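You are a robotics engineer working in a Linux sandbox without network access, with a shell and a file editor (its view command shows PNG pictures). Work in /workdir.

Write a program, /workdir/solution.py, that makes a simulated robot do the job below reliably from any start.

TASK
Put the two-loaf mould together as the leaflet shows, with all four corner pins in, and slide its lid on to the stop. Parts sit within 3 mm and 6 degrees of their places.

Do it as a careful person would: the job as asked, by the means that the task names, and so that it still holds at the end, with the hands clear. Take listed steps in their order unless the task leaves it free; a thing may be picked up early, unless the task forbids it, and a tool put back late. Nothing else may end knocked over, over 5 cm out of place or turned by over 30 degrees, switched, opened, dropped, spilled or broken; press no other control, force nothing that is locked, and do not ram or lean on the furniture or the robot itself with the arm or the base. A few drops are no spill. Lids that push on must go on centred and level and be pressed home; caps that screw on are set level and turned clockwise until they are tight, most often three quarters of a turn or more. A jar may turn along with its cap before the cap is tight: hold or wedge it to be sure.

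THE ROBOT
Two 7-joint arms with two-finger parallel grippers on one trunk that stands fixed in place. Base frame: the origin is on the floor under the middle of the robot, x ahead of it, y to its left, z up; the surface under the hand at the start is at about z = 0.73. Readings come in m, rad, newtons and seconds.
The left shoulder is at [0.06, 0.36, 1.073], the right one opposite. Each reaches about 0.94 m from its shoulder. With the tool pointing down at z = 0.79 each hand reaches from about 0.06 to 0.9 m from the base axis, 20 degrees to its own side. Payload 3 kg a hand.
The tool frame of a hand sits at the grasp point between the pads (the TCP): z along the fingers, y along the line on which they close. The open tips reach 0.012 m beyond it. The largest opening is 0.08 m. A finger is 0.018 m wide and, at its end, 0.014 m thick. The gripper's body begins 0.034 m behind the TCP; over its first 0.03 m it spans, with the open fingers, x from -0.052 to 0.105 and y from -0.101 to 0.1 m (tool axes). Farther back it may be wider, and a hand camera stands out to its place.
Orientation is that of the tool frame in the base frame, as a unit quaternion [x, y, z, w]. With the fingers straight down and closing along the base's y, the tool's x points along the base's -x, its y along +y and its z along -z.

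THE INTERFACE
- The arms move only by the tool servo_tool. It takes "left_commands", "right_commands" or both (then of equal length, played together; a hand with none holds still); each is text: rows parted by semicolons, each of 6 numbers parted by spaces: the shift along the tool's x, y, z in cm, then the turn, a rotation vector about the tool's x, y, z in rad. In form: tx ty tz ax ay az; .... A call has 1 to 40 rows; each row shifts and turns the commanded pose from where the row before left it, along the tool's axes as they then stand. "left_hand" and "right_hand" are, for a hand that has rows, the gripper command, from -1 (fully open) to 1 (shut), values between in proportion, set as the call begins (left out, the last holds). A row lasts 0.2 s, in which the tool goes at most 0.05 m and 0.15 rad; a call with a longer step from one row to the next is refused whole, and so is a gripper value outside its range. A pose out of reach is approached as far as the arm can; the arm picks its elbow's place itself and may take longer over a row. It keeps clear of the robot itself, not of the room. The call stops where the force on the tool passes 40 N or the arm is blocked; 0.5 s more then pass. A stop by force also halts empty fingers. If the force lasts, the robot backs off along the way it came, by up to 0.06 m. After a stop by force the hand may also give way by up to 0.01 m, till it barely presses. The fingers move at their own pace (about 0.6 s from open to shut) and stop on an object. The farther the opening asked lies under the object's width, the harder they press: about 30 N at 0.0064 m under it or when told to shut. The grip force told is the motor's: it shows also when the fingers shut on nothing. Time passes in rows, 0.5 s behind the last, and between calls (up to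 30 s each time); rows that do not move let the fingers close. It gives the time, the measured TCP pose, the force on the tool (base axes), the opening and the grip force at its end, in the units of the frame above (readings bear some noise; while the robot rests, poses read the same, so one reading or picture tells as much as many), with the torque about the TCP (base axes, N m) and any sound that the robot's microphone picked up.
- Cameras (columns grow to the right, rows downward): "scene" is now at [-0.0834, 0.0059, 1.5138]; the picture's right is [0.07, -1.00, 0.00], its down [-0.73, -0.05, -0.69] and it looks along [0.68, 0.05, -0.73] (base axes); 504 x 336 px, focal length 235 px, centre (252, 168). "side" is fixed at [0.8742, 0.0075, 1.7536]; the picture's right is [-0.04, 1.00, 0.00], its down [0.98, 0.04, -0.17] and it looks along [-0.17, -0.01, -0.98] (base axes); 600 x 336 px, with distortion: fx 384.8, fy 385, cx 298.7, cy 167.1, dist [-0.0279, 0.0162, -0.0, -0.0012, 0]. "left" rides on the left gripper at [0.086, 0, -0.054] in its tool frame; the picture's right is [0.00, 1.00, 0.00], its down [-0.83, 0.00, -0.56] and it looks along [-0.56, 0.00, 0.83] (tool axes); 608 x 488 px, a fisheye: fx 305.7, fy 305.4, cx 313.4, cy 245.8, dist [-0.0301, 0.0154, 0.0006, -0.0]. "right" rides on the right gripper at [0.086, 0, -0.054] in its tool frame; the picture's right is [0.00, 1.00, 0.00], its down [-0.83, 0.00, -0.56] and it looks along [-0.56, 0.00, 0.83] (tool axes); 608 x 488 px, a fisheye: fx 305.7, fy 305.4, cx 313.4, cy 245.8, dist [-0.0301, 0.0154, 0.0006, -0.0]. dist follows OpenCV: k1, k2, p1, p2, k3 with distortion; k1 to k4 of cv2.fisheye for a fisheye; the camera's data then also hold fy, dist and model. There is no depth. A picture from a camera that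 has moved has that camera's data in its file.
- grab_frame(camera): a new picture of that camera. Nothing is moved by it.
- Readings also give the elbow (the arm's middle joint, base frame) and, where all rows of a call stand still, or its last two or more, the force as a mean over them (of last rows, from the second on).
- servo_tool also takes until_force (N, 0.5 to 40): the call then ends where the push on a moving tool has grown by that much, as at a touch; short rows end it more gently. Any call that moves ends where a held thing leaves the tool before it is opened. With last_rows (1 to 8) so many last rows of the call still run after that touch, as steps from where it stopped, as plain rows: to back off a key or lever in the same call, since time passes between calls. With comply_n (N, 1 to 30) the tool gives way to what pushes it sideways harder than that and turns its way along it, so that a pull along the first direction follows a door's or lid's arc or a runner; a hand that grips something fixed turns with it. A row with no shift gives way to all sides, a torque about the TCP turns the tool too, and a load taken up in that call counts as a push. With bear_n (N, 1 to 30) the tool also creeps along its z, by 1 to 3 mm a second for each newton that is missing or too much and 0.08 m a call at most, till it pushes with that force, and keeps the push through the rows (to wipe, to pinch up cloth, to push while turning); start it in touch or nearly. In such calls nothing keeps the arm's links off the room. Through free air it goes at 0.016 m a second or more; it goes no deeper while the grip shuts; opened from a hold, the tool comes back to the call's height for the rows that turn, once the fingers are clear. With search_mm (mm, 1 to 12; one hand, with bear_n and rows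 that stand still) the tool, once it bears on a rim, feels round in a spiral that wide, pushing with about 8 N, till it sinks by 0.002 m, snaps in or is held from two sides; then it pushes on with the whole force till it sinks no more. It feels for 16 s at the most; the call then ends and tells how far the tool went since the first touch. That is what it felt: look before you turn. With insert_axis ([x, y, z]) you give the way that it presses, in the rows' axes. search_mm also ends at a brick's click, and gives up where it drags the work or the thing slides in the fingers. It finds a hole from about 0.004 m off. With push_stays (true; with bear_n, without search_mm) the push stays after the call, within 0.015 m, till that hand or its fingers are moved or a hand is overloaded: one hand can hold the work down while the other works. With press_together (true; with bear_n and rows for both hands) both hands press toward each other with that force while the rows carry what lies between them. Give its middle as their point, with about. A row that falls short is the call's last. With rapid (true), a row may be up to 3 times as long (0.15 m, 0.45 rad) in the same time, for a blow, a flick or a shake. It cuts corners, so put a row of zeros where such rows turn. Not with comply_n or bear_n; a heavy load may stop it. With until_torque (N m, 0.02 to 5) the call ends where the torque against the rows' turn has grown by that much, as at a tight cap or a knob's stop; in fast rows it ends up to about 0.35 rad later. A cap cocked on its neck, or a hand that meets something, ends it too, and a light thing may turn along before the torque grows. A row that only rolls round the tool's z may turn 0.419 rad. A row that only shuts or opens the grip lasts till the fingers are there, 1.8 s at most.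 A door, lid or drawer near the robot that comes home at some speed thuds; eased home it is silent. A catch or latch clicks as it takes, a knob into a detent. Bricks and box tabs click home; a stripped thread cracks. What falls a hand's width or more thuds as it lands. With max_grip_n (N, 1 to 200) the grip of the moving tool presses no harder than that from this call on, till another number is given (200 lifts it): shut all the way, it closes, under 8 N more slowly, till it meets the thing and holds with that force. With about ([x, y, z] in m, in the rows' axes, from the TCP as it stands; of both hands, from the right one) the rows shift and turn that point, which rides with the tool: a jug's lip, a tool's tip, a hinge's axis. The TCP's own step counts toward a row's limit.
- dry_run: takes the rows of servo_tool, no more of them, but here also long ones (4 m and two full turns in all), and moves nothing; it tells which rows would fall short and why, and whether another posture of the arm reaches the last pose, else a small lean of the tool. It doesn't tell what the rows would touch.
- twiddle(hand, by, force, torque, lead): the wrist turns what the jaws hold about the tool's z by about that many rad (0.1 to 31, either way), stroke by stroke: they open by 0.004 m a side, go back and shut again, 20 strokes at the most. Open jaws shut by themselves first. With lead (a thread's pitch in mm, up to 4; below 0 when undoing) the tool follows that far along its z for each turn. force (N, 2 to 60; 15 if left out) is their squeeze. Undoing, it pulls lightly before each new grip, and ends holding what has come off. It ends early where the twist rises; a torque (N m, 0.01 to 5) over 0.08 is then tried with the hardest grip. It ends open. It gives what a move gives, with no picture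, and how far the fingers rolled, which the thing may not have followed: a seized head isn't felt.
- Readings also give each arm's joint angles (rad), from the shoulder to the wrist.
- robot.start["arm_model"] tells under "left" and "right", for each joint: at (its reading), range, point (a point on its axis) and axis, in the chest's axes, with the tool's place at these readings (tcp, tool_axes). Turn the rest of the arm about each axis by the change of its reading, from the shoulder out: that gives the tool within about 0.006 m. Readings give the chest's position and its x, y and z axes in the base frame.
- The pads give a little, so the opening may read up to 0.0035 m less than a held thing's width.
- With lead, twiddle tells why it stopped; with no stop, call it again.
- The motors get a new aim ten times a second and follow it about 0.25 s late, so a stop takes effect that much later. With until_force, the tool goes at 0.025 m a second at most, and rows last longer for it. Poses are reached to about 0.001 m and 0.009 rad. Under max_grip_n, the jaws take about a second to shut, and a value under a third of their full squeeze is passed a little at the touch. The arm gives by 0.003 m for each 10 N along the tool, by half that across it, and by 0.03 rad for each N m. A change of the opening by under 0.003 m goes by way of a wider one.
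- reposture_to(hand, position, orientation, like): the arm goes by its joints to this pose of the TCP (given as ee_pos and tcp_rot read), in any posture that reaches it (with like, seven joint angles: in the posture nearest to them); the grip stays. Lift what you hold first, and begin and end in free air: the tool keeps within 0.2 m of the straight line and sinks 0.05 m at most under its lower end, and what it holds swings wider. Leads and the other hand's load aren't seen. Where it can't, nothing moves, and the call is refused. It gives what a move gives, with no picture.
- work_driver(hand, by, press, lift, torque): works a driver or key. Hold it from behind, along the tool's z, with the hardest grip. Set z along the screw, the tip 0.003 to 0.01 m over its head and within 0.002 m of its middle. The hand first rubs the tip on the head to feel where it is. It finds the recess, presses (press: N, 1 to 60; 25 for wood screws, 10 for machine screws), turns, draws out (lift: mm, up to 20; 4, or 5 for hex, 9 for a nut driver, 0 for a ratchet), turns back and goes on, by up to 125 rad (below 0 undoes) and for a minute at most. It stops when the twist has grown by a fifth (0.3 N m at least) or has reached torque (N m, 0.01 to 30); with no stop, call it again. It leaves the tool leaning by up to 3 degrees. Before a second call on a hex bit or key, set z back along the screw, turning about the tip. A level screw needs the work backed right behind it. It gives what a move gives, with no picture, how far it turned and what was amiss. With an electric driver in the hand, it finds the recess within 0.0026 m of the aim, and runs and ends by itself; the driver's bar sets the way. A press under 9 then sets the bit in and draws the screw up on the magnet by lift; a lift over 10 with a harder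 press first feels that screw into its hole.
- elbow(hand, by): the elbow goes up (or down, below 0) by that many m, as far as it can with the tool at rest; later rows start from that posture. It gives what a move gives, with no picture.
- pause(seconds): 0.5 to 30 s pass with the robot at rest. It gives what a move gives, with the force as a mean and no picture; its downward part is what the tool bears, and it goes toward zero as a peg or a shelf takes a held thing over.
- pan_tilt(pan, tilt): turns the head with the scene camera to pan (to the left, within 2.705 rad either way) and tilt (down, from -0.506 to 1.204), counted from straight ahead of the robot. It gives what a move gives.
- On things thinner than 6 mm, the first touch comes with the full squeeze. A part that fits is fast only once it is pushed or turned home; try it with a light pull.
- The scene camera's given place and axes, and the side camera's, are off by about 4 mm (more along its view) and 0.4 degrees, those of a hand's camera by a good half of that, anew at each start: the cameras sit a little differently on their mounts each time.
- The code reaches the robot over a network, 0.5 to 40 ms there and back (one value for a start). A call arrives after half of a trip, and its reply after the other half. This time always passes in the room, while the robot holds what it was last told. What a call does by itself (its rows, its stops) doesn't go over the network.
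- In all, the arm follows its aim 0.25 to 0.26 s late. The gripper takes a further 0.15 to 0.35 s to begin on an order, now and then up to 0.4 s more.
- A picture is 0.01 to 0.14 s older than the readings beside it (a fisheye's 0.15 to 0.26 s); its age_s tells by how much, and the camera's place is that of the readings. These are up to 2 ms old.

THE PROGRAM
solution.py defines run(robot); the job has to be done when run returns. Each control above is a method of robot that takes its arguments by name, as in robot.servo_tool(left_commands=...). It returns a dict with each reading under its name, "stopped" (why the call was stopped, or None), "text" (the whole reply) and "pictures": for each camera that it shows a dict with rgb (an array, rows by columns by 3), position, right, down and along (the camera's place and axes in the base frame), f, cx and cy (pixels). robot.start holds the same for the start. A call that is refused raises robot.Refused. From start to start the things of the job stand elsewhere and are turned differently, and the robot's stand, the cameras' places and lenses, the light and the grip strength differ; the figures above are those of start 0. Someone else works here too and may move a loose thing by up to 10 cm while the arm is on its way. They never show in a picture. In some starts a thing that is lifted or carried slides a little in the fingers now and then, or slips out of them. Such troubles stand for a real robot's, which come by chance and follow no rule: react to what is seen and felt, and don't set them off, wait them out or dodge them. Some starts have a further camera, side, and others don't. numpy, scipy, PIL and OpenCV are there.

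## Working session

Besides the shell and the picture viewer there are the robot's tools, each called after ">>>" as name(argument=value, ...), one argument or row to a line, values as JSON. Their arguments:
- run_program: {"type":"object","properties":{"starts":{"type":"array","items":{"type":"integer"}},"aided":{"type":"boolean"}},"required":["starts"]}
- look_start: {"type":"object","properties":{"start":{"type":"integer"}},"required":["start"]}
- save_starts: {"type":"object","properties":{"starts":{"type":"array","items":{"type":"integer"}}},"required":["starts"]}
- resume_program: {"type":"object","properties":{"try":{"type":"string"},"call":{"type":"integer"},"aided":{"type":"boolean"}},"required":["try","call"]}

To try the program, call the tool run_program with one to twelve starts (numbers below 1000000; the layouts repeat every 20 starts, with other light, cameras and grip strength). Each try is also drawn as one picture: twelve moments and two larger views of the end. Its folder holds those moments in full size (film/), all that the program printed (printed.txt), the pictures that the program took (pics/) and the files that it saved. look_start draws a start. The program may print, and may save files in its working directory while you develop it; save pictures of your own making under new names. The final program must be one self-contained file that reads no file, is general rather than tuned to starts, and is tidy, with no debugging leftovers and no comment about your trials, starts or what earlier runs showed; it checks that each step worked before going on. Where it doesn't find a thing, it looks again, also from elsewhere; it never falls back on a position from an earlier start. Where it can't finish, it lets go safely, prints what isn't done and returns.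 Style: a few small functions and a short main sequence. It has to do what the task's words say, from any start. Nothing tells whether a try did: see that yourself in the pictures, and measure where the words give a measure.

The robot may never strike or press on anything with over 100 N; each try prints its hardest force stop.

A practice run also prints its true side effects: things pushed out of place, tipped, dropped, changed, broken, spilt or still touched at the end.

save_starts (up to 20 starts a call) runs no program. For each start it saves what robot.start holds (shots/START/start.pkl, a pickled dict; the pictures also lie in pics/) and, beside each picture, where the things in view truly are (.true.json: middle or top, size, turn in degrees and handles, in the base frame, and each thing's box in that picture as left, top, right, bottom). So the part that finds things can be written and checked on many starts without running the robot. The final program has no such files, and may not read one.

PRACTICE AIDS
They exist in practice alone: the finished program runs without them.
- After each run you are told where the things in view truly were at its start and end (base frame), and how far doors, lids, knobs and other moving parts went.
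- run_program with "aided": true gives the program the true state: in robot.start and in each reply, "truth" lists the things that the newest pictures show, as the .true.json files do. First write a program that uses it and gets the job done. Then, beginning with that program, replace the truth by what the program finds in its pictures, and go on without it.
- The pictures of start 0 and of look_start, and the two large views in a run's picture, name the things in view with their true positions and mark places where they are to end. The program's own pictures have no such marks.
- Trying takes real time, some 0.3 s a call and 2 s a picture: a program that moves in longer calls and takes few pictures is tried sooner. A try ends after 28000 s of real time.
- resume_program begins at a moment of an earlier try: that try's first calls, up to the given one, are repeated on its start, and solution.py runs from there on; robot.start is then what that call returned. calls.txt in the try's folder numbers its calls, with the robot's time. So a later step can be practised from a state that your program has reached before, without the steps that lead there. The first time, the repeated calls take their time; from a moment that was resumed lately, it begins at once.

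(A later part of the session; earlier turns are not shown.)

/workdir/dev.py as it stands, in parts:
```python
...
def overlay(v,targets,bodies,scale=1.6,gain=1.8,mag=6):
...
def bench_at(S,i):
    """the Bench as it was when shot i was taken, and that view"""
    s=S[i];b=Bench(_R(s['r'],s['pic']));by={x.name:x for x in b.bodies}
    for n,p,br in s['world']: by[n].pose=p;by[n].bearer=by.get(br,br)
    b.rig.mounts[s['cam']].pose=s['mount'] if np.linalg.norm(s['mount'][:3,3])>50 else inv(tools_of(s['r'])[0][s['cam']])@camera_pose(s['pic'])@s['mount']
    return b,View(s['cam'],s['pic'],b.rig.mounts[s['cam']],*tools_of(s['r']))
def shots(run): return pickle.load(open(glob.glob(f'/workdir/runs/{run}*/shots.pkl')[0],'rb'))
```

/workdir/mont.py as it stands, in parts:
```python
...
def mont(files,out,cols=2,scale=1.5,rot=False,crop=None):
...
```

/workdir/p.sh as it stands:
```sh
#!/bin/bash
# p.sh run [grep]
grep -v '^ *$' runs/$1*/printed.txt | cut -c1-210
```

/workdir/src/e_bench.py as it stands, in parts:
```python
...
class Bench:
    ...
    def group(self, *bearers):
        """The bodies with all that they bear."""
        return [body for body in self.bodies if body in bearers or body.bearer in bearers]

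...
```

```bash
cd /workdir; ./p.sh 010_start3
```

```text
  #1 t2/3 r [687.7 -169.7 982.0 0.0 0.2 0.0] e[-2.3 0.3 2.0|0.0 0.2 0.0] F[0.2 0.8 0.8] T[0.02 0.00 0.01] w79.9 
  shot 0 right #3
pads 1.0
    refine base 0.95 [ 0.94 -1.29  0.    0.    0.    0.83] -> [804.67 -98.88 -91.67]
    refine base 0.59 [ 0.47 -4.24  0.    0.    0.   -6.48] -> [804.82 -98.84 -91.48]
    refine base 0.20 [-0.19  0.55  0.    0.    0.    1.87] -> [ 803.57 -130.91  -98.13]
    refine base 0.29 [ 0.61 -0.79  0.    0.    0.   -1.78] -> [796.3  -98.7  -84.28]
    refine lid 0.97 [-1.78 -0.28  0.    0.    0.    0.81] -> [655.88 -69.2  -94.19]
    refine lid 0.27 [-2.44 -2.02  0.    0.    0.   -2.2 ] -> [ 803.87 -122.65  -89.7 ]
    refine lid 0.21 [ 7.57 -3.43  0.    0.    0.   -1.55] -> [815.24 -75.84 -86.55]
    refine lid 0.97 [-2.38  2.43  0.    0.    0.    8.31] -> [655.88 -69.21 -94.19]
    refine pin holder 0.91 [ 0.49 -1.73  0.    0.    0.   -0.94] -> [ 726.64 -296.68    4.06]
    refine pin holder 0.91 [ 3.84 -4.52  0.    0.    0.    6.58] -> [ 726.64 -296.68    4.08]
    refine pin holder 0.32 [-1.21 -1.22  0.    0.    0.   -0.8 ] -> [ 722.15 -287.49   14.2 ]
    refine pin holder 0.31 [ 2.1  -4.18  0.    0.    0.   -2.61] -> [ 723.4  -280.21   17.39]
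calibration 0.9497431104957099 [-88.27  -1.88  55.25 107.74 107.81  33.12]
  #4 t9/19 r [471.3 -419.7 986.1 -0.0 -0.2 0.2] e[1.3 0.3 -3.9|-0.0 -0.2 0.2] F[1.0 0.6 0.9] T[-0.02 0.01 -0.01] w79.9 
  #5 t10/21 l [692.9 139.6 982.0 -0.2 0.3 0.1] e[2.9 -0.4 2.0|-0.2 0.3 0.1] F[1.0 0.6 0.4] T[0.05 -0.03 0.02] w79.8 
  shot 1 left #7
pads 0.973069105691057
    refine rack 0.83 [ 0.78 -0.55  0.    0.    0.   -0.05] -> [817.83 211.52   4.95]
    refine rack 0.30 [-0.33 -2.61  0.    0.    0.   -1.5 ] -> [814.13 215.37   8.5 ]
    refine rack 0.35 [1.89 3.18 0.   0.   0.   2.76] -> [815.89 209.18   2.76]
    refine rack 0.26 [-1.1  -0.41  0.    0.    0.   -0.31] -> [809.89 196.64  -2.81]
calibration 0.8471217860422405 [-86.44   1.58  55.48 107.76 107.65  33.18]
  #8 t18/37 l [655.2 -69.5 817.0 -4.0 -6.3 -0.1] e[-0.7 0.2 1.5|0.1 -0.3 -0.1] F[0.7 -0.2 0.7] T[-0.04 0.01 0.00] w62.0 
  shot 2 left #10
    refine lid 0.87 [-0.22 -0.1   0.    0.    0.    0.04] -> [655.79 -69.49 -94.11]
  #11 t23/46 l [655.9 -68.8 754.5 -4.0 -6.2 -0.1] e[0.1 0.7 -1.0|0.1 -0.2 -0.1] F[-0.5 0.6 1.8] T[0.09 -0.02 -0.02] w62.0 
  #12 t24/48 l [655.9 -68.8 754.6 -4.0 -6.2 -0.0] e[0.0 0.0 0.0|0.0 0.0 0.0] F[-1.5 -1.0 1.2] T[-0.08 -0.15 -0.04] w44.1 stopped in row 1 (left hand): the force on the tool passed its limit at 40 N (the reading
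  #13 t25/51 l [655.7 -68.7 796.5 -4.0 -6.1 -0.0] e[-0.2 0.1 -0.1|0.0 0.1 -0.0] F[-0.4 -0.7 -0.4] T[0.02 -0.03 0.01] w45.1 
  #14 t28/54 l [659.1 230.2 868.0 -0.2 -6.0 0.0] e[-0.9 0.2 0.5|-0.2 0.0 0.0] F[-0.3 0.8 0.3] T[-0.03 -0.04 0.01] w45.1 
  #15 t31/58 r [775.0 -99.2 804.0 -1.8 -14.8 -0.2] e[0.3 -0.7 -2.0|-0.2 0.2 -0.2] F[0.3 0.1 -0.4] T[0.00 -0.01 0.02] w60.0 
  shot 3 right #17
    refine base 0.70 [ 0.35  0.09  0.    0.    0.   -0.02] -> [804.78 -99.69 -91.61]
  #18 t36/66 r [776.0 -98.9 760.1 -1.5 -14.9 -0.0] e[1.2 -0.1 6.1|0.1 0.1 -0.0] F[-0.8 0.1 0.1] T[0.02 -0.03 0.00] w60.0 stopped in row 13 (right hand): touch
  #19 t37/70 r [764.4 -98.4 759.5 -1.4 -15.4 -0.0] e[2.6 0.1 5.4|0.2 -0.4 -0.0] F[2.9 -1.7 12.0] T[-0.54 -0.41 0.12] w60.0 
  #20 t41/79 r [591.1 -31.5 758.5 -0.1 -15.6 0.0] e[2.1 0.2 4.4|-0.1 -0.6 0.0] F[3.9 -1.3 7.3] T[-0.01 -0.03 0.01] w59.8  heard: thud
  #21 t42/82 r [588.9 -31.9 823.2 0.1 -15.2 -0.0] e[-0.1 -0.2 -0.9|0.1 -0.2 -0.0] F[0.6 0.0 -0.1] T[-0.01 0.00 0.01] w59.9 
  shot 4 right #23
      TRUE black mould base [632. -35. 738.] yaw -90.0 tilt 0
      TRUE black sliding lid [332. -29.  17.] yaw -59.0 tilt 0
      TRUE white nozzle [657. 480. 750.] yaw -90.0 tilt 90
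    refine base 0.72 [3.7  1.01 0.   0.   0.   0.02] -> [633.01 -35.45 -89.98]
base [3.7  1.01 0.   0.   0.   0.02]
  #24 t47/90 r [470.5 -419.9 989.4 0.1 -0.3 0.2] e[0.5 0.1 -0.6|0.1 -0.3 0.2] F[0.4 -0.2 -0.7] T[0.01 0.02 -0.01] w59.9 
  #25 t50/93 l [760.5 -31.5 768.4 -0.2 -6.0 0.1] e[-1.5 0.2 0.9|-0.2 0.0 0.1] F[0.4 -0.5 -1.0] T[0.01 0.00 -0.02] w45.1 
  #26 t51/95 l [760.9 -32.4 750.6 -0.2 -6.0 0.1] e[-1.1 -0.7 0.1|-0.2 0.0 0.1] F[0.0 -0.4 0.1] T[0.01 0.04 -0.02] w45.1 
  #27 t52/96 l [760.9 -32.4 750.7 -0.2 -6.0 0.1] e[-1.1 -0.7 0.2|-0.2 0.0 0.1] F[0.0 0.4 0.6] T[0.02 -0.02 0.02] w61.8 
  #28 t54/98 l [760.8 -32.3 809.8 -0.2 -6.0 0.1] e[-1.2 -0.6 -0.7|-0.2 0.0 0.1] F[0.3 0.0 -0.2] T[0.02 -0.02 -0.04] w61.8 
== near side
  #29 t57/102 l [811.8 269.0 859.9 4.8 0.1 -0.1] e[-1.0 -0.3 -0.7|-0.2 0.1 -0.1] F[-0.1 0.1 0.6] T[-0.03 0.00 0.01] w30.0 
  shot 5 left #31
      TRUE brass thumb nut [830. 480. 750.] yaw -90.0 tilt 0
    refine rack 0.72 [ 0.45 -0.49  0.    0.    0.    0.12] -> [818.37 210.56   5.09]
  #32 t63/111 l [813.4 268.8 799.8 5.3 0.1 -0.1] e[0.2 -0.0 -0.8|0.2 0.1 -0.1] F[0.0 0.6 0.8] T[-0.03 0.01 -0.02] w30.0 
  #33 t64/115 l [813.4 269.0 799.9 5.2 0.1 0.0] e[0.2 0.2 -0.7|0.1 0.1 0.0] F[-0.8 1.7 -0.5] T[0.09 -0.25 -0.01] w8.8 
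  #34 t65/120 l [813.8 268.6 842.0 5.3 0.1 -0.1] e[0.6 -0.2 -0.6|0.2 0.1 -0.1] F[-0.1 0.2 -2.3] T[0.01 -0.03 0.00] w8.8 
  #35 t69/131 l [593.4 -37.4 821.9 -89.5 -0.3 -0.0] e[1.9 -1.9 -0.1|0.5 -0.3 -0.0] F[-0.1 -0.1 -1.7] T[-0.03 -0.03 0.02] w8.8 
  shot 6 left #37
      TRUE long mould side [596. -37. 797.] yaw -90.0 tilt 0
    refine base 0.75 [-0.13 -1.18  0.    0.    0.   -0.05] -> [631.83 -35.32 -90.04]
    refine near side 0.84 [-0.1   0.    1.92  0.01  1.    0.  ] -> 
  held 0.8351648351648352 [ -0.1   -2.5  -53.08   0.01   1.     0.  ] miss [1.51 3.37 7.42 0.01 1.   0.2 ]
  #38 t71/137 l [589.9 -34.9 820.6 -89.8 -1.0 -0.0] e[-0.4 -0.4 0.5|0.2 0.0 0.0] F[-0.7 -0.4 -1.2] T[0.01 -0.03 0.01] w8.8 
  shot 7 left #40
      TRUE long mould side [592. -35. 796.] yaw -90.0 tilt 1
    refine base 0.76 [-0.13  0.11  0.    0.    0.   -0.02] -> [631.94 -35.19 -90.06]
    refine near side 0.83 [0.06 0.   0.04 0.01 0.04 0.  ] -> 
  held 0.8327922077922079 [ -0.04  -2.49 -53.04   0.02   1.03   0.01] miss [ 0.63 -0.63  6.36  0.02  0.06  0.23]
  #41 t75/146 l [590.2 -34.8 800.0 -90.3 -0.5 0.2] e[-0.3 -0.6 5.0|-0.3 0.5 0.2] F[-1.4 0.7 8.6] T[0.36 0.08 0.08] w8.8 
  seated [ 0.05 -0.09  0.95  0.18  0.55 -0.25]
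  #42 t76/151 l [590.0 -34.8 800.1 -90.2 -0.6 0.1] e[-0.5 -0.6 5.1|-0.1 0.5 0.1] F[-0.2 0.5 1.1] T[0.01 0.01 0.01] w30.1 
  #43 t78/153 l [591.1 -33.4 854.0 -90.1 -1.1 0.1] e[0.6 0.8 -1.0|-0.0 -0.0 0.1] F[-1.3 -0.2 -0.6] T[0.00 0.01 0.00] w30.1 
  shot 8 left #45
      TRUE long mould side [593. -34. 776.] yaw -90.0 tilt 0
    refine base 0.63 [ 0.16 -0.27  0.    0.    0.    0.07] -> [631.67 -35.35 -89.99]
    refine near side 0.61 [-0.78 -0.14  0.55  0.25  0.18 -0.11] -> 
  check 0.6140935987089833 [-0.78 -0.14  0.55  0.25  0.18 -0.11]
== far side
  #46 t82/162 l [817.7 225.2 860.7 -175.1 -0.2 0.1] e[0.6 0.2 0.1|-0.2 -0.2 0.1] F[0.5 0.3 0.3] T[-0.01 0.00 -0.01] w30.1 
  shot 9 left #48
    refine rack 0.71 [-0.64  0.29  0.    0.    0.   -0.19] -> [817.71 210.8    4.89]
  #49 t87/169 l [817.1 225.0 800.8 -175.0 -0.1 0.1] e[0.6 -0.2 0.2|0.2 -0.1 0.1] F[0.6 0.2 -0.8] T[0.04 0.00 -0.02] w30.1 
  #50 t88/171 l [817.0 225.1 800.8 -175.0 -0.1 -0.3] e[0.5 -0.1 0.2|0.2 -0.1 -0.3] F[0.6 0.0 -0.6] T[-0.06 -0.20 -0.03] w8.6 
  #51 t90/175 l [817.1 225.8 842.9 -175.0 -0.1 -0.3] e[0.6 0.6 0.3|0.2 -0.1 -0.3] F[0.5 -0.3 -1.7] T[0.04 -0.04 -0.01] w8.6 
  #52 t93/183 l [673.0 -35.2 821.2 -90.6 0.2 0.2] e[-0.2 0.1 -0.8|-0.7 0.2 0.2] F[0.8 0.8 -1.7] T[0.03 0.00 0.02] w8.6 
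  shot 10 left #54
      TRUE long mould side [671. -35. 796.] yaw 90.0 tilt 0
      TRUE loaf mould leaflet [1128.  -76.  863.] yaw -91.0 tilt 0
    refine base 0.59 [ 0.09 -1.4   0.    0.    0.   -0.13] -> [630.27 -35.44 -90.12]
    refine far side 0.49 [-0.3  -0.02  1.4   0.01 -0.46  0.  ] -> 
  held 0.49292929292929294 [   0.3     2.52  -53.6    -0.73   -0.02 -180.  ] miss [ 0.53 -1.24  6.4   0.01 -0.79  0.04]
  #55 t97/194 l [673.1 -35.1 800.7 -90.2 -0.3 0.0] e[1.4 -0.3 5.1|-0.0 0.1 -0.0] F[-0.4 0.7 -0.1] T[-0.02 0.06 -0.11] w8.6 stopped in row 6 (left hand): touch
  seated [-0.18 -1.34  1.1   0.01 -0.14 -0.04]
  #56 t98/198 l [672.2 -34.6 800.5 -90.2 -0.8 0.2] e[-0.9 0.5 -0.2|-0.0 -0.5 0.2] F[-1.0 -0.2 -0.1] T[0.02 -0.03 -0.03] w30.1 
  #57 t100/200 l [672.2 -33.7 860.1 -90.2 -0.8 0.2] e[-0.9 1.4 -0.6|-0.0 -0.5 0.2] F[0.0 0.6 0.3] T[0.03 0.02 0.00] w30.1 
  shot 11 left #59
      TRUE long mould side [670. -35. 776.] yaw 90.0 tilt 0
    refine base 0.67 [-0.47  1.19  0.    0.    0.   -0.02] -> [631.46 -34.98 -90.14]
    refine far side 0.63 [-0.07 -0.19  0.51 -0.03 -0.2   0.05] -> 
  check 0.6314789687924016 [-0.07 -0.19  0.51 -0.03 -0.2   0.05]
== left end
  #60 t105/208 l [726.8 163.0 860.5 -174.8 0.1 0.6] e[-0.7 0.1 -2.1|0.3 0.1 0.6] F[-1.4 0.6 -0.8] T[-0.03 -0.02 0.00] w19.7 
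  shot 12 left #62
      TRUE brass thumb nut [765. 480. 750.] yaw -90.0 tilt 0
    refine rack 0.89 [-0.39  0.1   0.    0.    0.    0.1 ] -> [817.31 210.86   4.99]
  #63 t110/216 l [725.9 162.6 801.8 -175.1 0.2 0.2] e[-1.3 -0.2 -0.8|-0.1 0.2 0.2] F[0.9 0.2 -1.0] T[-0.02 0.01 -0.01] w19.7 
  #64 t111/218 l [725.9 162.8 801.9 -175.1 0.2 0.1] e[-1.3 -0.0 -0.7|-0.1 0.2 0.1] F[0.1 1.2 0.4] T[0.03 -0.03 0.00] w3.7 
  #65 t112/222 l [726.2 163.9 842.3 -175.1 0.1 0.2] e[-1.0 1.1 -2.3|-0.1 0.1 0.2] F[-0.3 0.2 -1.6] T[0.00 0.02 -0.02] w3.7 
  #66 t118/236 l [630.0 50.6 883.7 14.4 -0.1 -0.2] e[-1.7 0.6 0.7|-0.5 -0.1 -0.2] F[0.4 0.0 -0.6] T[-0.02 0.00 0.02] w3.7 
  shot 13 left #68
      TRUE short mould end [625.  63. 856.] yaw -165.0 tilt 0
    refine base 0.72 [0.36 0.56 0.   0.   0.   0.2 ] -> [632.02 -35.34 -89.94]
    refine left end 0.97 [ 1.54  0.04  0.69 -0.    0.16  0.03] -> 
  held 0.9666573660714286 [  -1.54   -0.04  -56.31    0.25    0.   -179.97] miss [ 3.29 -1.51  6.59  0.24  0.24 -0.1 ]
  #69 t120/243 l [634.1 49.9 882.0 14.9 0.2 0.1] e[0.5 -0.2 -0.3|-0.1 0.1 0.1] F[0.4 0.8 -1.8] T[0.01 0.00 0.00] w3.7 
  shot 14 left #71
      TRUE short mould end [629.  62. 856.] yaw -165.0 tilt 0
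    refine base 0.72 [-0.27 -0.15  0.    0.    0.    0.01] -> [631.87 -35.07 -89.93]
    refine left end 0.93 [ 0.01 -0.   -0.01 -0.   -0.01  0.04] -> 
  held 0.9347098214285714 [  -1.55   -0.03  -56.31    0.23    0.01 -179.94] miss [-0.49  0.53  6.19 -0.15 -0.06 -0.07]
  #72 t127/263 l [634.4 64.8 802.2 0.2 0.2 0.3] e[1.0 -0.2 3.9|0.2 0.1 0.3] F[-2.7 1.2 7.5] T[0.07 0.11 0.02] w3.7 
  seated [-0.88 -0.16 -0.11 -0.35 -0.08  0.22]
  #73 t129/269 l [634.4 64.9 802.2 0.2 0.2 0.2] e[1.0 -0.1 3.9|0.2 0.1 0.2] F[0.2 0.8 0.2] T[0.01 -0.01 -0.02] w19.8 
  #74 t130/270 l [633.3 64.5 857.1 0.2 0.2 0.2] e[-0.1 -0.5 -1.2|0.2 0.1 0.2] F[0.5 -0.2 0.3] T[-0.04 0.01 0.01] w19.8 
  shot 15 left #76
      TRUE short mould end [632.  79. 775.] yaw -180.0 tilt 1
    refine base 0.63 [-0.11  0.5   0.    0.    0.   -0.08] -> [632.37 -34.96 -90.01]
    refine left end 0.67 [-0.12 -0.62 -0.06  0.41 -0.05  0.22] -> 
  check 0.67479035639413 [-0.12 -0.62 -0.06  0.41 -0.05  0.22]
== right end
  #77 t138/279 l [896.5 177.0 861.3 -175.0 23.8 -0.4] e[-0.0 -0.6 -1.3|-0.0 -0.2 -0.4] F[-0.1 -0.5 0.0] T[0.00 0.00 0.00] w19.8 
  shot 16 left #79
    refine rack 0.95 [ 0.69  0.16  0.    0.    0.   -0.02] -> [817.98 211.08   4.97]
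  #80 t142/285 l [897.6 177.6 803.1 -175.1 24.0 0.1] e[0.4 -0.2 0.5|-0.0 0.0 0.1] F[-0.4 -0.1 0.0] T[0.02 0.02 -0.01] w19.8 
  #81 t143/287 l [897.9 177.8 802.9 -175.1 24.1 0.1] e[0.7 -0.0 0.3|-0.0 0.1 0.1] F[-0.1 0.8 0.4] T[0.06 -0.02 -0.01] w3.8 
  #82 t144/289 l [897.0 178.1 844.9 -175.1 24.0 0.1] e[-0.2 0.3 0.3|-0.0 0.0 0.1] F[-1.5 0.2 -1.2] T[0.01 0.01 -0.03] w3.8 
  #83 t148/295 l [613.9 -124.2 884.4 -165.3 24.1 0.1] e[-1.1 0.4 1.4|-0.3 0.1 0.1] F[0.0 0.7 -1.2] T[0.03 0.04 0.03] w3.8 
  shot 17 left #85
      TRUE short mould end [ 634. -132.  857.] yaw 15.0 tilt 0
    refine base 0.61 [-0.44 -1.06  0.    0.    0.    0.1 ] -> [631.32 -34.52 -89.91]
    refine right end 0.83 [-2.11  0.06 -1.49 -0.02  0.97  0.05] -> 
  held 0.8276856524873829 [   9.28   -0.06  -59.89   38.89    0.02 -175.69] miss [-2.15  0.11  5.83 -0.1   0.88 -0.37]
  #86 t155/316 l [614.6 -135.0 809.3 -179.4 24.7 0.1] e[-0.0 -0.4 9.1|0.6 -0.3 0.2] F[-1.2 -0.7 -1.1] T[0.02 0.06 -0.01] w3.8 stopped in row 24 (left hand): touch
  seated [-0.27 -0.38  5.01 -0.15  0.26  0.52]
  #87 t157/323 l [615.1 -134.6 878.4 -179.5 24.8 0.1] e[0.5 0.4 0.1|-0.1 0.1 -0.0] F[-0.1 0.0 -1.4] T[-0.05 0.07 0.04] w3.8 
  #88 t158/326 l [616.5 -123.6 884.2 -165.1 25.2 -0.1] e[1.3 0.4 -0.0|-0.1 0.2 -0.1] F[-1.0 -0.7 -1.7] T[0.00 0.03 0.00] w3.8 
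  shot 18 left #90
      TRUE short mould end [ 637. -132.  857.] yaw 15.0 tilt 1
    refine base 0.57 [0.13 0.6  0.   0.   0.   0.55] -> [631.91 -34.65 -89.36]
    refine right end 0.83 [-0.39 -0.02 -0.06 -0.01  0.53  0.04] -> 
  held 0.827485380116959 [   9.65   -0.04  -59.79   39.7     0.02 -175.46] miss [-0.02  0.51  6.31  0.02  0.22 -0.58]
  #91 t165/347 l [614.6 -134.8 809.4 -179.8 25.9 -0.1] e[-1.4 0.1 9.3|-0.3 0.4 -0.0] F[-0.4 0.0 -1.1] T[-0.02 0.03 -0.03] w3.8 stopped in row 24 (left hand): touch
  seated [-1.02  0.04  5.39  0.02 -0.38 -0.3 ]
  #92 t167/351 l [616.0 -134.3 878.8 -179.8 25.3 0.1] e[1.4 0.5 0.8|0.0 -0.6 0.1] F[0.1 0.3 -1.3] T[0.02 0.01 -0.03] w3.8 
  #93 t168/353 l [617.9 -125.0 885.2 -164.3 25.1 0.1] e[1.4 -0.7 1.1|0.2 -0.4 0.1] F[0.7 -0.6 -0.7] T[-0.02 0.02 -0.01] w3.8 
  shot 19 left #95
    refine base 0.57 [0.31 0.18 0.   0.   0.   0.11] -> [632.1  -34.96 -89.25]
    refine right end 0.88 [-1.25 -0.   -0.3  -0.02  1.17  0.03] -> 
  held 0.884068278805121 [  10.91   -0.04  -59.52   41.48    0.05 -175.02] miss [-0.82 -0.53  6.46 -0.12  1.6   0.02]
  #96 t175/377 l [615.4 -135.3 810.4 -179.3 26.5 0.2] e[-1.0 -0.1 10.3|0.1 -0.2 0.2] F[-2.9 -0.4 -0.5] T[0.01 0.17 -0.03] w3.8 stopped in row 24 (left hand): touch
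  seated [-1.23 -0.25  6.26 -0.22  0.18  0.04]
  #97 t177/384 l [616.0 -135.2 878.3 -179.2 26.7 0.1] e[0.6 0.1 0.2|0.1 0.2 -0.1] F[0.5 -0.4 -1.6] T[-0.04 -0.02 -0.03] w3.8 
EXC Traceback (most recent call last):
  File "solution.py", line 729, in run
    try: _run(_Count(robot))
         ~~~~^^^^^^^^^^^^^^^
  File "solution.py", line 668, in run
    install(bench, 'left', end, frame(x, 0, 57, 180), 20, 4,
    ~~~~~~~^^^^^^^^^^^^^^^^^^^^^^^^^^^^^^^^^^^^^^^^^^^^^^^^^
            [frame(0, 15, 74, 15), frame(0, 15, 63, 15), frame(0, 15, 62), frame(0, 2, 45), frame(0, 2, 16), frame(0, 0, 11)])
            ^^^^^^^^^^^^^^^^^^^^^^^^^^^^^^^^^^^^^^^^^^^^^^^^^^^^^^^^^^^^^^^^^^^^^^^^^^^^^^^^^^^^^^^^^^^^^^^^^^^^^^^^^^^^^^^^^^
  File "solution.py", line 604, in install
    raise Trouble(f'the {part.name} did not go in')
<run_path>.Trouble: the right end did not go in
  shot 20 left #99
      TRUE short mould end [ 634. -148.  852.] yaw 1.0 tilt 1
```

```bash
cd /workdir; ./p.sh 010_start4 | tail -45
```

```text
  #34 t66/145 l [766.7 244.0 840.1 -5.6 0.2 0.1] e[-2.0 -1.3 -2.5|0.0 0.2 0.1] F[0.3 0.3 -2.6] T[0.00 0.03 -0.01] w8.8 
  #35 t70/156 l [588.4 -61.1 820.8 -90.0 -0.1 -0.2] e[-3.5 -2.1 -1.2|0.1 -0.1 -0.2] F[-0.1 0.6 -1.8] T[0.02 -0.02 0.02] w8.8 
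  shot 6 left #37
      TRUE long mould side [591. -64. 797.] yaw -90.0 tilt 0
    refine base 0.69 [-0.2  -0.75  0.    0.    0.   -0.27] -> [632.65 -58.84 -90.38]
    refine near side 0.50 [ 1.05 -0.    3.52 -0.04  1.07 -0.14] -> 
  held 0.49503722084367247 [  1.05  -2.5  -51.48  -0.04   1.07  -0.14] miss [ 3.4  -2.95  7.84 -0.29  0.99  0.39]
  #38 t72/163 l [591.4 -55.7 818.9 -90.4 -0.9 0.1] e[0.3 0.8 0.5|-0.2 0.2 0.0] F[-0.3 -0.4 -0.8] T[0.00 -0.02 -0.03] w8.8 
  shot 7 left #40
      TRUE long mould side [594. -59. 796.] yaw -90.0 tilt 1
    refine base 0.71 [ 0.07 -0.21  0.    0.    0.   -0.1 ] -> [632.43 -58.9  -90.48]
    refine near side 0.54 [ 0.01 -0.01 -0.06 -0.01 -0.07 -0.06] -> 
  held 0.5366004962779156 [  1.06  -2.52 -51.54  -0.05   1.    -0.21] miss [-1.2   0.8   5.88  0.03  0.11 -0.05]
  #41 t75/171 l [592.2 -55.4 803.3 -90.2 -1.2 -0.2] e[1.3 1.2 9.8|0.1 -0.2 -0.3] F[-0.7 3.3 0.9] T[-0.07 0.00 -0.05] w8.8 stopped in row 6 (left hand): touch
  seated [-1.    1.02  5.81 -0.29 -0.22  0.11]
  #42 t76/173 l [592.1 -55.7 812.5 -90.2 -1.2 -0.2] e[-0.1 -0.3 0.0|0.0 0.0 0.0] F[0.1 0.3 -2.7] T[0.00 0.05 0.02] w8.8 
  #43 t77/174 l [590.4 -57.2 818.9 -90.2 -0.7 0.4] e[-0.5 -0.6 0.4|0.1 0.3 0.4] F[0.8 0.2 -2.8] T[0.00 0.00 -0.04] w8.8 
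  shot 8 left #45
    refine base 0.75 [0.57 0.54 0.   0.   0.   0.01] -> [632.97 -59.48 -90.47]
    refine near side 0.44 [ 0.47 -0.04  0.73 -0.   -1.44 -0.04] -> 
  held 0.4351851851851852 [  1.55  -2.55 -50.82  -0.06  -0.43  -0.25] miss [ 0.48 -0.76  7.09  0.35 -1.16  0.06]
  #46 t80/183 l [592.3 -57.9 804.5 -90.4 -0.2 -0.2] e[0.8 0.1 11.7|-0.2 -0.7 -0.3] F[0.4 2.2 -1.7] T[0.07 -0.05 0.05] w8.8 stopped in row 6 (left hand): touch
  seated [ 0.52  0.56  7.7  -0.3  -0.68 -0.18]
  #47 t81/184 l [591.6 -59.6 811.2 -90.4 0.3 -0.2] e[-0.7 -1.7 -0.6|-0.0 0.6 0.1] F[0.4 0.0 -3.0] T[0.00 0.02 -0.03] w8.8 
  #48 t81/186 l [591.2 -59.2 817.1 -90.4 0.8 0.3] e[-0.3 -1.2 -0.7|-0.2 0.4 0.3] F[0.6 0.0 -3.6] T[0.02 0.01 0.00] w8.8 
  shot 9 left #50
      TRUE long mould side [594. -62. 794.] yaw -90.0 tilt 2
    refine base 0.67 [ 1.01 -0.03  0.    0.    0.   -0.05] -> [632.93 -60.49 -90.52]
    refine near side 0.54 [ 0.88 -0.02  0.22 -0.   -1.13  0.  ] -> 
  held 0.5386904761904762 [  2.43  -2.58 -50.6   -0.06  -1.57  -0.24] miss [ 0.8  -0.03  5.46  0.26 -0.76 -0.13]
  #51 t85/194 l [592.0 -58.2 804.1 -90.3 1.3 -0.0] e[0.5 0.9 11.5|-0.0 -0.3 -0.1] F[0.4 1.1 -1.1] T[-0.01 0.03 0.00] w8.8 stopped in row 6 (left hand): touch
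  seated [-0.63  0.47  7.46 -0.07 -0.27 -0.05]
  #52 t85/196 l [591.9 -59.4 810.9 -90.3 1.9 -0.0] e[-0.1 -1.2 -0.7|-0.0 0.6 -0.0] F[0.2 0.2 -2.4] T[-0.01 0.01 0.02] w8.8 
EXC Traceback (most recent call last):
  File "solution.py", line 729, in run
    try: _run(_Count(robot))
         ~~~~^^^^^^^^^^^^^^^
  File "solution.py", line 666, in run
    install(bench, 'left', side, frame(0, 2.5, 55, yaw), 30, 9, [frame(0, 0, 15)])
    ~~~~~~~^^^^^^^^^^^^^^^^^^^^^^^^^^^^^^^^^^^^^^^^^^^^^^^^^^^^^^^^^^^^^^^^^^^^^^^
  File "solution.py", line 604, in install
    raise Trouble(f'the {part.name} did not go in')
<run_path>.Trouble: the near side did not go in
  shot 10 left #54
      TRUE long mould side [594. -63. 788.] yaw -90.0 tilt 2
```

```bash
cd /workdir; grep -n '#12 ' runs/010_start3/printed.txt; sed -n 1,30p runs/010_start3/calls.txt | cut -c1-300; ./p.sh 010_start4 | head -60 | grep -v refine;  ./p.sh 010_start0 | head -60 | grep -v refine
```

```text
30:  #12 t24/48 l [655.9 -68.8 754.6 -4.0 -6.2 -0.0] e[0.0 0.0 0.0|0.0 0.0 0.0] F[-1.5 -1.0 1.2] T[-0.08 -0.15 -0.04] w44.1 stopped in row 1 (left hand): the force on the tool passed its limit at 40 N (the readings are from after the stop)
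1 1.7 s servo_tool
2 3.0 s pause
3 3.0 s grab_frame
4 8.9 s servo_tool
5 10.4 s servo_tool
6 11.8 s pause
7 11.8 s grab_frame
8 17.8 s servo_tool
9 19.1 s pause
10 19.1 s grab_frame
11 22.6 s servo_tool
12 23.6 s servo_tool
13 24.9 s servo_tool
14 27.8 s servo_tool
15 30.9 s servo_tool
16 32.3 s pause
17 32.3 s grab_frame
18 35.6 s servo_tool
19 37.3 s servo_tool
20 41.0 s servo_tool
21 42.4 s servo_tool
22 43.6 s pause
23 43.7 s grab_frame
24 46.7 s servo_tool
25 49.6 s servo_tool
26 51.1 s servo_tool
27 52.2 s servo_tool
28 53.8 s servo_tool
29 57.1 s servo_tool
30 58.4 s pause
  #1 t2/3 r [690.6 -170.6 980.9 0.0 0.1 0.0] e[0.6 -0.6 0.9|0.0 0.1 0.0] F[0.7 0.4 0.0] T[-0.04 0.03 0.00] w80.0 
  shot 0 right #3
pads 0.9461382113821137
calibration 0.9475017470300489 [-86.72  -0.72  55.16 107.64 107.76  33.38]
  #4 t9/18 r [470.3 -419.8 988.8 -0.0 -0.2 0.1] e[0.3 0.2 -1.2|-0.0 -0.2 0.1] F[0.0 0.4 -0.2] T[0.01 0.03 0.00] w80.0 
  #5 t10/20 l [691.3 138.5 980.2 0.0 0.1 0.1] e[1.3 -1.5 0.2|0.0 0.1 0.1] F[0.3 1.0 0.7] T[-0.01 0.00 -0.01] w79.9 
  shot 1 left #7
pads 0.9192073170731707
calibration 0.8448021885521885 [-86.72  -1.04  58.59 107.81 107.7   33.25]
  #8 t17/34 l [636.7 -81.9 816.9 -7.1 -12.0 -0.1] e[-0.7 0.3 1.4|-0.0 0.0 -0.1] F[-0.4 -0.3 0.8] T[0.03 -0.06 0.02] w61.9 
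  shot 2 left #10
  #11 t22/44 l [637.8 -80.7 755.8 -7.1 -12.1 -0.1] e[0.5 1.3 0.3|0.2 -0.1 -0.1] F[0.0 -1.0 0.9] T[0.03 0.01 0.04] w61.9 
  #12 t24/48 l [637.6 -80.5 755.5 -7.1 -12.1 -0.1] e[0.3 1.5 0.0|0.2 -0.1 -0.1] F[0.8 -1.5 1.3] T[0.44 0.11 0.05] w43.9 
  #13 t26/52 l [636.3 -80.6 796.2 -7.1 -12.0 -0.1] e[-1.0 1.4 -1.3|0.2 0.0 -0.1] F[-0.2 -0.6 -3.0] T[0.04 -0.03 0.01] w43.9 
  #14 t28/59 l [659.2 230.2 868.0 -0.2 -12.1 0.0] e[-0.8 0.2 0.5|-0.2 -0.1 0.0] F[0.0 0.5 -3.5] T[-0.01 0.00 0.01] w43.9 
  #15 t32/66 r [779.8 -110.1 806.5 1.8 -14.8 -0.2] e[-1.0 1.3 0.5|0.2 0.2 -0.2] F[0.5 0.0 -0.1] T[-0.02 -0.02 0.00] w60.2 
  shot 3 right #17
      TRUE black sliding lid [659. 230. 859.] yaw -90.0 tilt 0
  #18 t37/79 r [781.9 -110.1 760.1 1.9 -14.9 -0.0] e[0.3 0.9 6.1|0.1 0.1 -0.0] F[-0.5 -0.4 -0.6] T[0.06 0.00 -0.03] w60.2 stopped in row 15 (right hand): touch
  #19 t38/84 r [771.7 -112.9 759.7 1.8 -15.7 -0.1] e[3.1 -1.5 5.6|-0.0 -0.7 -0.1] F[1.2 -0.2 9.1] T[-0.06 -0.02 0.03] w60.0 
  #20 t42/95 r [592.2 -58.2 758.7 -0.2 -15.6 0.0] e[3.2 -0.1 4.6|-0.2 -0.6 0.0] F[2.3 -1.6 8.6] T[-0.17 -0.03 -0.04] w60.2 
  #21 t44/99 r [591.3 -59.1 824.5 -0.1 -15.1 0.1] e[2.3 -1.0 0.4|-0.1 -0.1 0.1] F[-0.1 -0.1 0.4] T[0.01 -0.01 -0.02] w60.2 
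  shot 4 right #23
      TRUE black mould base [633. -59. 738.] yaw -90.0 tilt 0
base [ 0.88  1.4   0.    0.    0.   -0.11]
  #24 t48/109 r [470.4 -421.8 988.7 -0.1 -0.1 0.3] e[0.4 -1.8 -1.3|-0.1 -0.1 0.3] F[-0.3 0.9 0.2] T[-0.07 0.04 0.01] w60.2 
  #25 t51/118 l [761.1 -60.1 768.5 -0.2 -12.1 0.0] e[-0.9 -2.0 1.0|-0.2 -0.1 0.0] F[-0.1 0.1 -3.0] T[0.00 0.01 0.00] w43.9 
  #26 t53/122 l [762.6 -58.2 755.6 -0.1 -12.1 0.0] e[0.6 -0.1 5.1|-0.1 -0.1 0.0] F[-0.3 0.0 -2.5] T[-0.06 -0.06 0.02] w43.9 stopped in row 5 (left hand): touch
  #27 t55/125 l [761.7 -58.5 755.5 -0.1 -12.2 0.0] e[-0.9 -0.3 -0.1|-0.0 -0.1 0.0] F[0.0 -0.6 0.2] T[-0.04 0.01 0.03] w62.0 
  #28 t56/128 l [761.7 -57.1 814.9 -0.1 -12.1 0.0] e[-0.9 1.1 -0.7|0.0 0.0 0.0] F[0.3 0.7 -0.1] T[0.02 0.03 0.00] w62.0 
== near side
  #29 t59/131 l [769.0 247.8 860.2 -5.6 -0.4 -0.2] e[0.4 3.0 -0.4|0.2 -0.4 -0.2] F[0.6 0.1 0.7] T[0.01 0.01 -0.01] w30.1 
  shot 5 left #31
      TRUE black sliding lid [762. -59. 747.] yaw -90.0 tilt 0
      TRUE brass thumb nut [765. 480. 750.] yaw -90.0 tilt 0
  #32 t64/138 l [766.6 244.0 798.6 -5.6 0.2 0.1] e[-2.1 -1.3 -2.0|0.0 0.2 0.1] F[0.1 -0.1 0.0] T[0.03 0.01 -0.03] w30.1 
  #33 t65/141 l [766.7 245.2 798.5 -5.6 0.3 0.4] e[-2.0 -0.1 -2.1|0.0 0.3 0.4] F[0.3 2.2 -0.1] T[0.16 0.04 0.06] w8.8 
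  #34 t66/145 l [766.7 244.0 840.1 -5.6 0.2 0.1] e[-2.0 -1.3 -2.5|0.0 0.2 0.1] F[0.3 0.3 -2.6] T[0.00 0.03 -0.01] w8.8 
  #35 t70/156 l [588.4 -61.1 820.8 -90.0 -0.1 -0.2] e[-3.5 -2.1 -1.2|0.1 -0.1 -0.2] F[-0.1 0.6 -1.8] T[0.02 -0.02 0.02] w8.8 
  shot 6 left #37
  #1 t2/2 r [689.6 -170.0 981.2 -0.1 0.1 -0.0] e[-0.4 0.0 1.2|-0.1 0.1 -0.0] F[-0.1 1.4 1.4] T[-0.01 0.01 -0.01] w80.1 
  shot 0 right #3
pads 0.9192073170731707
calibration 0.9436706240862412 [-84.91  -1.72  56.76 107.59 107.58  33.3 ]
  #4 t9/18 r [470.2 -419.9 989.7 -0.0 -0.2 0.2] e[0.2 0.1 -0.3|-0.0 -0.2 0.2] F[-0.3 0.4 0.2] T[0.02 0.02 -0.03] w80.1 
  #5 t11/21 l [690.5 138.5 979.4 -0.1 0.1 0.1] e[0.5 -1.5 -0.6|-0.1 0.1 0.1] F[0.2 0.1 -0.3] T[-0.01 -0.02 0.02] w79.8 
  shot 1 left #7
pads 0.973069105691057
calibration 0.8619791666666666 [-89.43   1.08  56.61 107.74 107.76  33.  ]
  #8 t19/37 l [625.7 -112.6 815.7 1.9 -13.9 -0.1] e[-1.0 -0.9 0.2|-0.0 0.1 -0.1] F[-0.4 0.4 -0.1] T[0.00 0.01 0.00] w62.1 
  shot 2 left #10
  #11 t24/46 l [627.5 -110.6 756.4 1.9 -13.9 -0.1] e[-0.6 0.6 0.9|0.2 0.1 -0.1] F[-0.4 -0.5 -0.4] T[-0.02 -0.02 -0.02] w62.1 
  #12 t25/50 l [627.5 -110.6 756.4 1.9 -13.9 -0.1] e[-0.6 0.6 0.9|0.2 0.1 -0.1] F[0.1 0.7 1.5] T[0.13 -0.25 0.10] w44.0 
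  #13 t27/53 l [627.9 -111.0 798.2 1.9 -13.8 -0.1] e[-0.2 0.2 0.7|0.2 0.2 -0.1] F[0.4 -0.3 -3.8] T[-0.01 0.02 -0.03] w44.0 
  #14 t30/61 l [659.2 230.0 868.5 0.2 -13.9 0.1] e[-0.8 0.0 1.0|0.2 0.1 0.1] F[0.7 -0.9 -2.9] T[0.01 0.01 -0.03] w44.0 
  #15 t33/69 r [802.6 -70.3 806.8 8.3 -14.9 -0.2] e[-0.3 -0.5 0.8|0.2 0.1 -0.2] F[0.1 1.1 1.3] T[-0.02 0.02 0.01] w60.2 
  shot 3 right #17
      TRUE black sliding lid [659. 230. 859.] yaw -90.0 tilt 0
  #18 t38/83 r [805.2 -69.7 760.1 8.3 -14.7 -0.2] e[0.3 0.6 6.1|0.2 0.3 -0.2] F[0.6 0.2 0.8] T[0.05 0.03 0.05] w60.2 stopped in row 15 (right hand): touch
  #19 t40/87 r [793.8 -72.1 759.3 7.6 -15.5 -0.0] e[1.8 0.0 5.2|-0.5 -0.5 -0.0] F[2.1 -1.2 6.9] T[0.19 0.05 -0.05] w60.0 
  #20 t44/100 r [591.8 -63.4 758.6 -0.1 -16.1 0.0] e[2.8 0.9 4.5|-0.1 -1.1 0.0] F[6.4 0.5 8.4] T[-0.15 -0.06 0.08] w60.0 
  #21 t45/102 r [588.2 -64.0 823.4 -0.0 -15.2 0.1] e[-0.8 0.3 -0.7|-0.0 -0.2 0.1] F[0.0 0.2 -0.3] T[0.01 0.03 0.01] w60.0 
  shot 4 right #23
      TRUE black mould base [632. -70. 738.] yaw -90.0 tilt 0
base [6.27 0.36 0.   0.   0.   0.13]
  #24 t49/114 r [466.6 -420.0 989.4 -0.0 -0.3 0.2] e[-3.4 0.0 -0.6|-0.0 -0.3 0.2] F[-0.1 -0.1 -0.9] T[-0.02 0.02 0.03] w60.0 
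  #25 t52/121 l [762.3 -65.2 767.5 0.2 -13.9 0.1] e[0.3 -0.9 0.0|0.2 0.1 0.1] F[0.3 -0.3 -4.6] T[-0.02 -0.02 -0.02] w44.0 
  #26 t54/126 l [762.6 -65.0 756.5 0.4 -14.0 -0.0] e[0.6 -0.7 6.0|0.4 -0.0 -0.0] F[0.0 0.0 -1.5] T[-0.08 -0.09 -0.01] w44.0 stopped in row 5 (left hand): touch
  #27 t55/127 l [762.8 -63.9 756.5 0.4 -14.0 -0.0] e[0.2 1.1 0.0|0.0 0.0 0.0] F[-0.3 -0.2 0.0] T[0.01 -0.01 -0.01] w61.8 
  #28 t57/129 l [761.9 -64.2 815.6 0.4 -13.9 -0.0] e[-0.7 0.8 -0.9|-0.0 0.1 0.0] F[-0.6 -0.7 -0.4] T[0.01 0.04 -0.01] w61.8 
== near side
  #29 t60/132 l [745.2 240.6 861.5 -6.7 -0.1 0.2] e[2.3 0.6 0.9|-0.3 -0.1 0.2] F[-0.2 0.1 0.1] T[-0.01 0.03 0.00] w29.6 
  shot 5 left #31
      TRUE black sliding lid [763. -64. 747.] yaw -90.0 tilt 0
      TRUE brass thumb nut [765. 480. 750.] yaw -90.0 tilt 0
  #32 t64/140 l [744.4 240.4 801.0 -6.7 -0.2 0.2] e[1.1 0.4 0.4|-0.3 -0.2 0.2] F[-0.9 0.8 -0.5] T[-0.03 -0.04 -0.03] w29.6 
  #33 t66/143 l [743.9 240.3 801.2 -6.7 -0.2 0.1] e[0.6 0.3 0.6|-0.3 -0.2 0.1] F[0.3 -1.0 -0.3] T[-0.05 -0.07 0.03] w8.9 
  #34 t67/148 l [743.3 241.1 841.8 -6.7 -0.1 0.2] e[-0.0 1.1 -0.8|-0.3 -0.1 0.2] F[-1.0 -0.2 -1.7] T[0.02 0.00 0.03] w8.9 
  #35 t70/158 l [590.7 -69.6 823.3 -89.8 0.0 0.0] e[-0.2 1.1 1.3|0.0 0.0 0.0] F[-0.3 -0.1 -0.8] T[-0.01 -0.03 -0.03] w8.9 
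  shot 6 left #37
```

View /workdir/runs/010_start3/film.png

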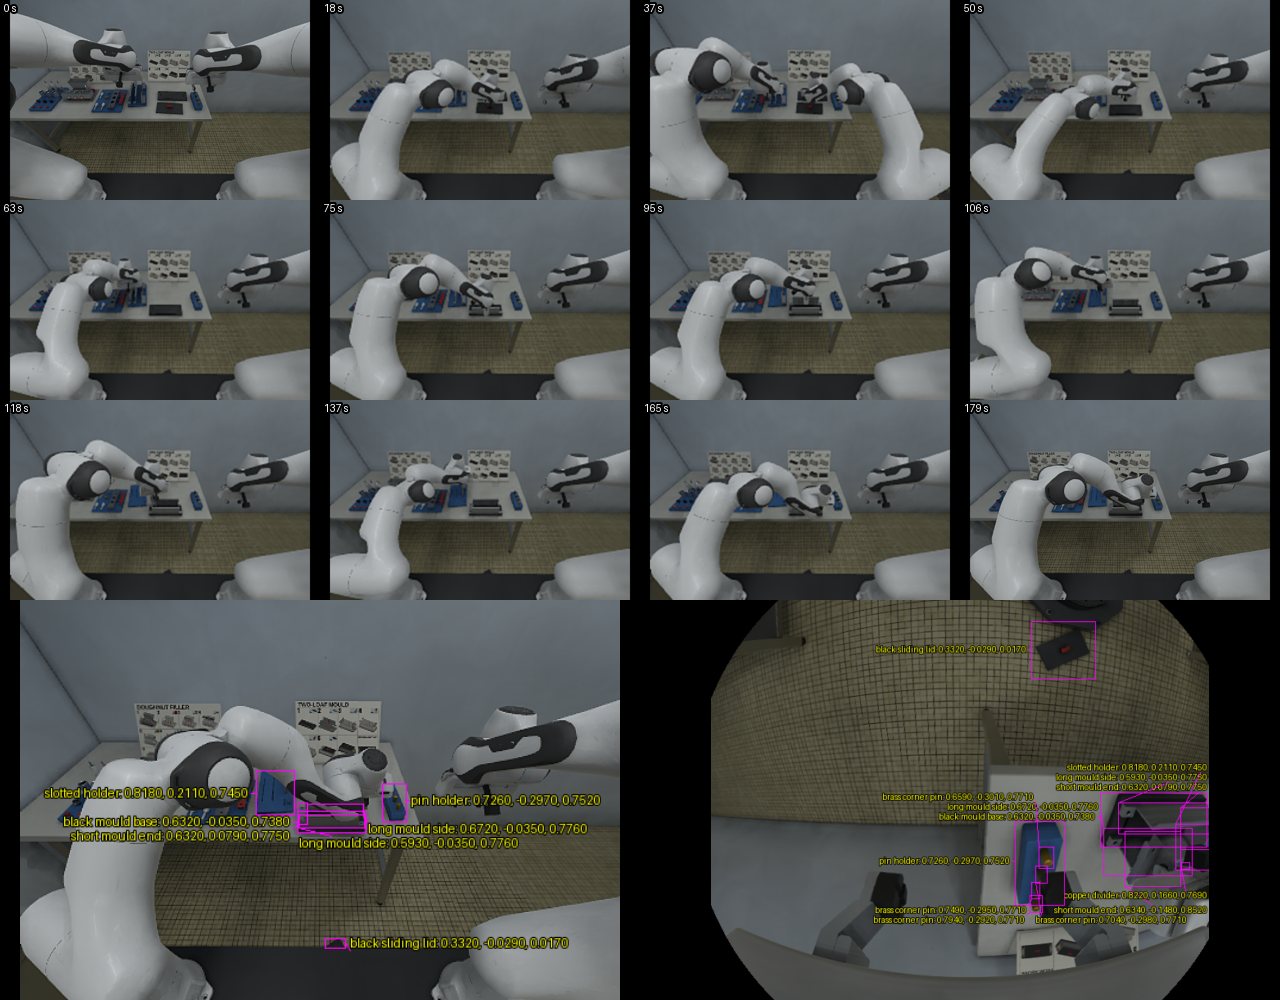

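```bash
cd /workdir
cat > t.py <<'E'
from dev import *
ims=[]
for run,i in (('010_start4',7),('010_start3',7),('010_start3',10),('010_start3',17)):
    S=shots(run);b,v=bench_at(S,i)
    held=[x for x in b.bodies if x.bearer=='left']
    ims.append(overlay(v,held+b.group(b.base),b.bodies,1.3,2.2))
mont(ims,'v/a.png',2,1)
E
python3 t.py; cat mont.py
```

```text
import sys
from PIL import Image
def mont(files,out,cols=2,scale=1.5,rot=False,crop=None):
    ims=[Image.open(f).convert('RGB') if isinstance(f,str) else Image.fromarray(f) for f in files]
    if crop: ims=[i.crop(crop) for i in ims]
    if rot: ims=[i.rotate(180) for i in ims]
    ims=[i.resize((int(i.width*scale),int(i.height*scale)),Image.LANCZOS) for i in ims]
    w=max(i.width for i in ims);h=max(i.height for i in ims)
    W=Image.new('RGB',(w*cols,h*((len(ims)+cols-1)//cols)))
    for k,i in enumerate(ims): W.paste(i,((k%cols)*w,(k//cols)*h))
    W.save(out)
```

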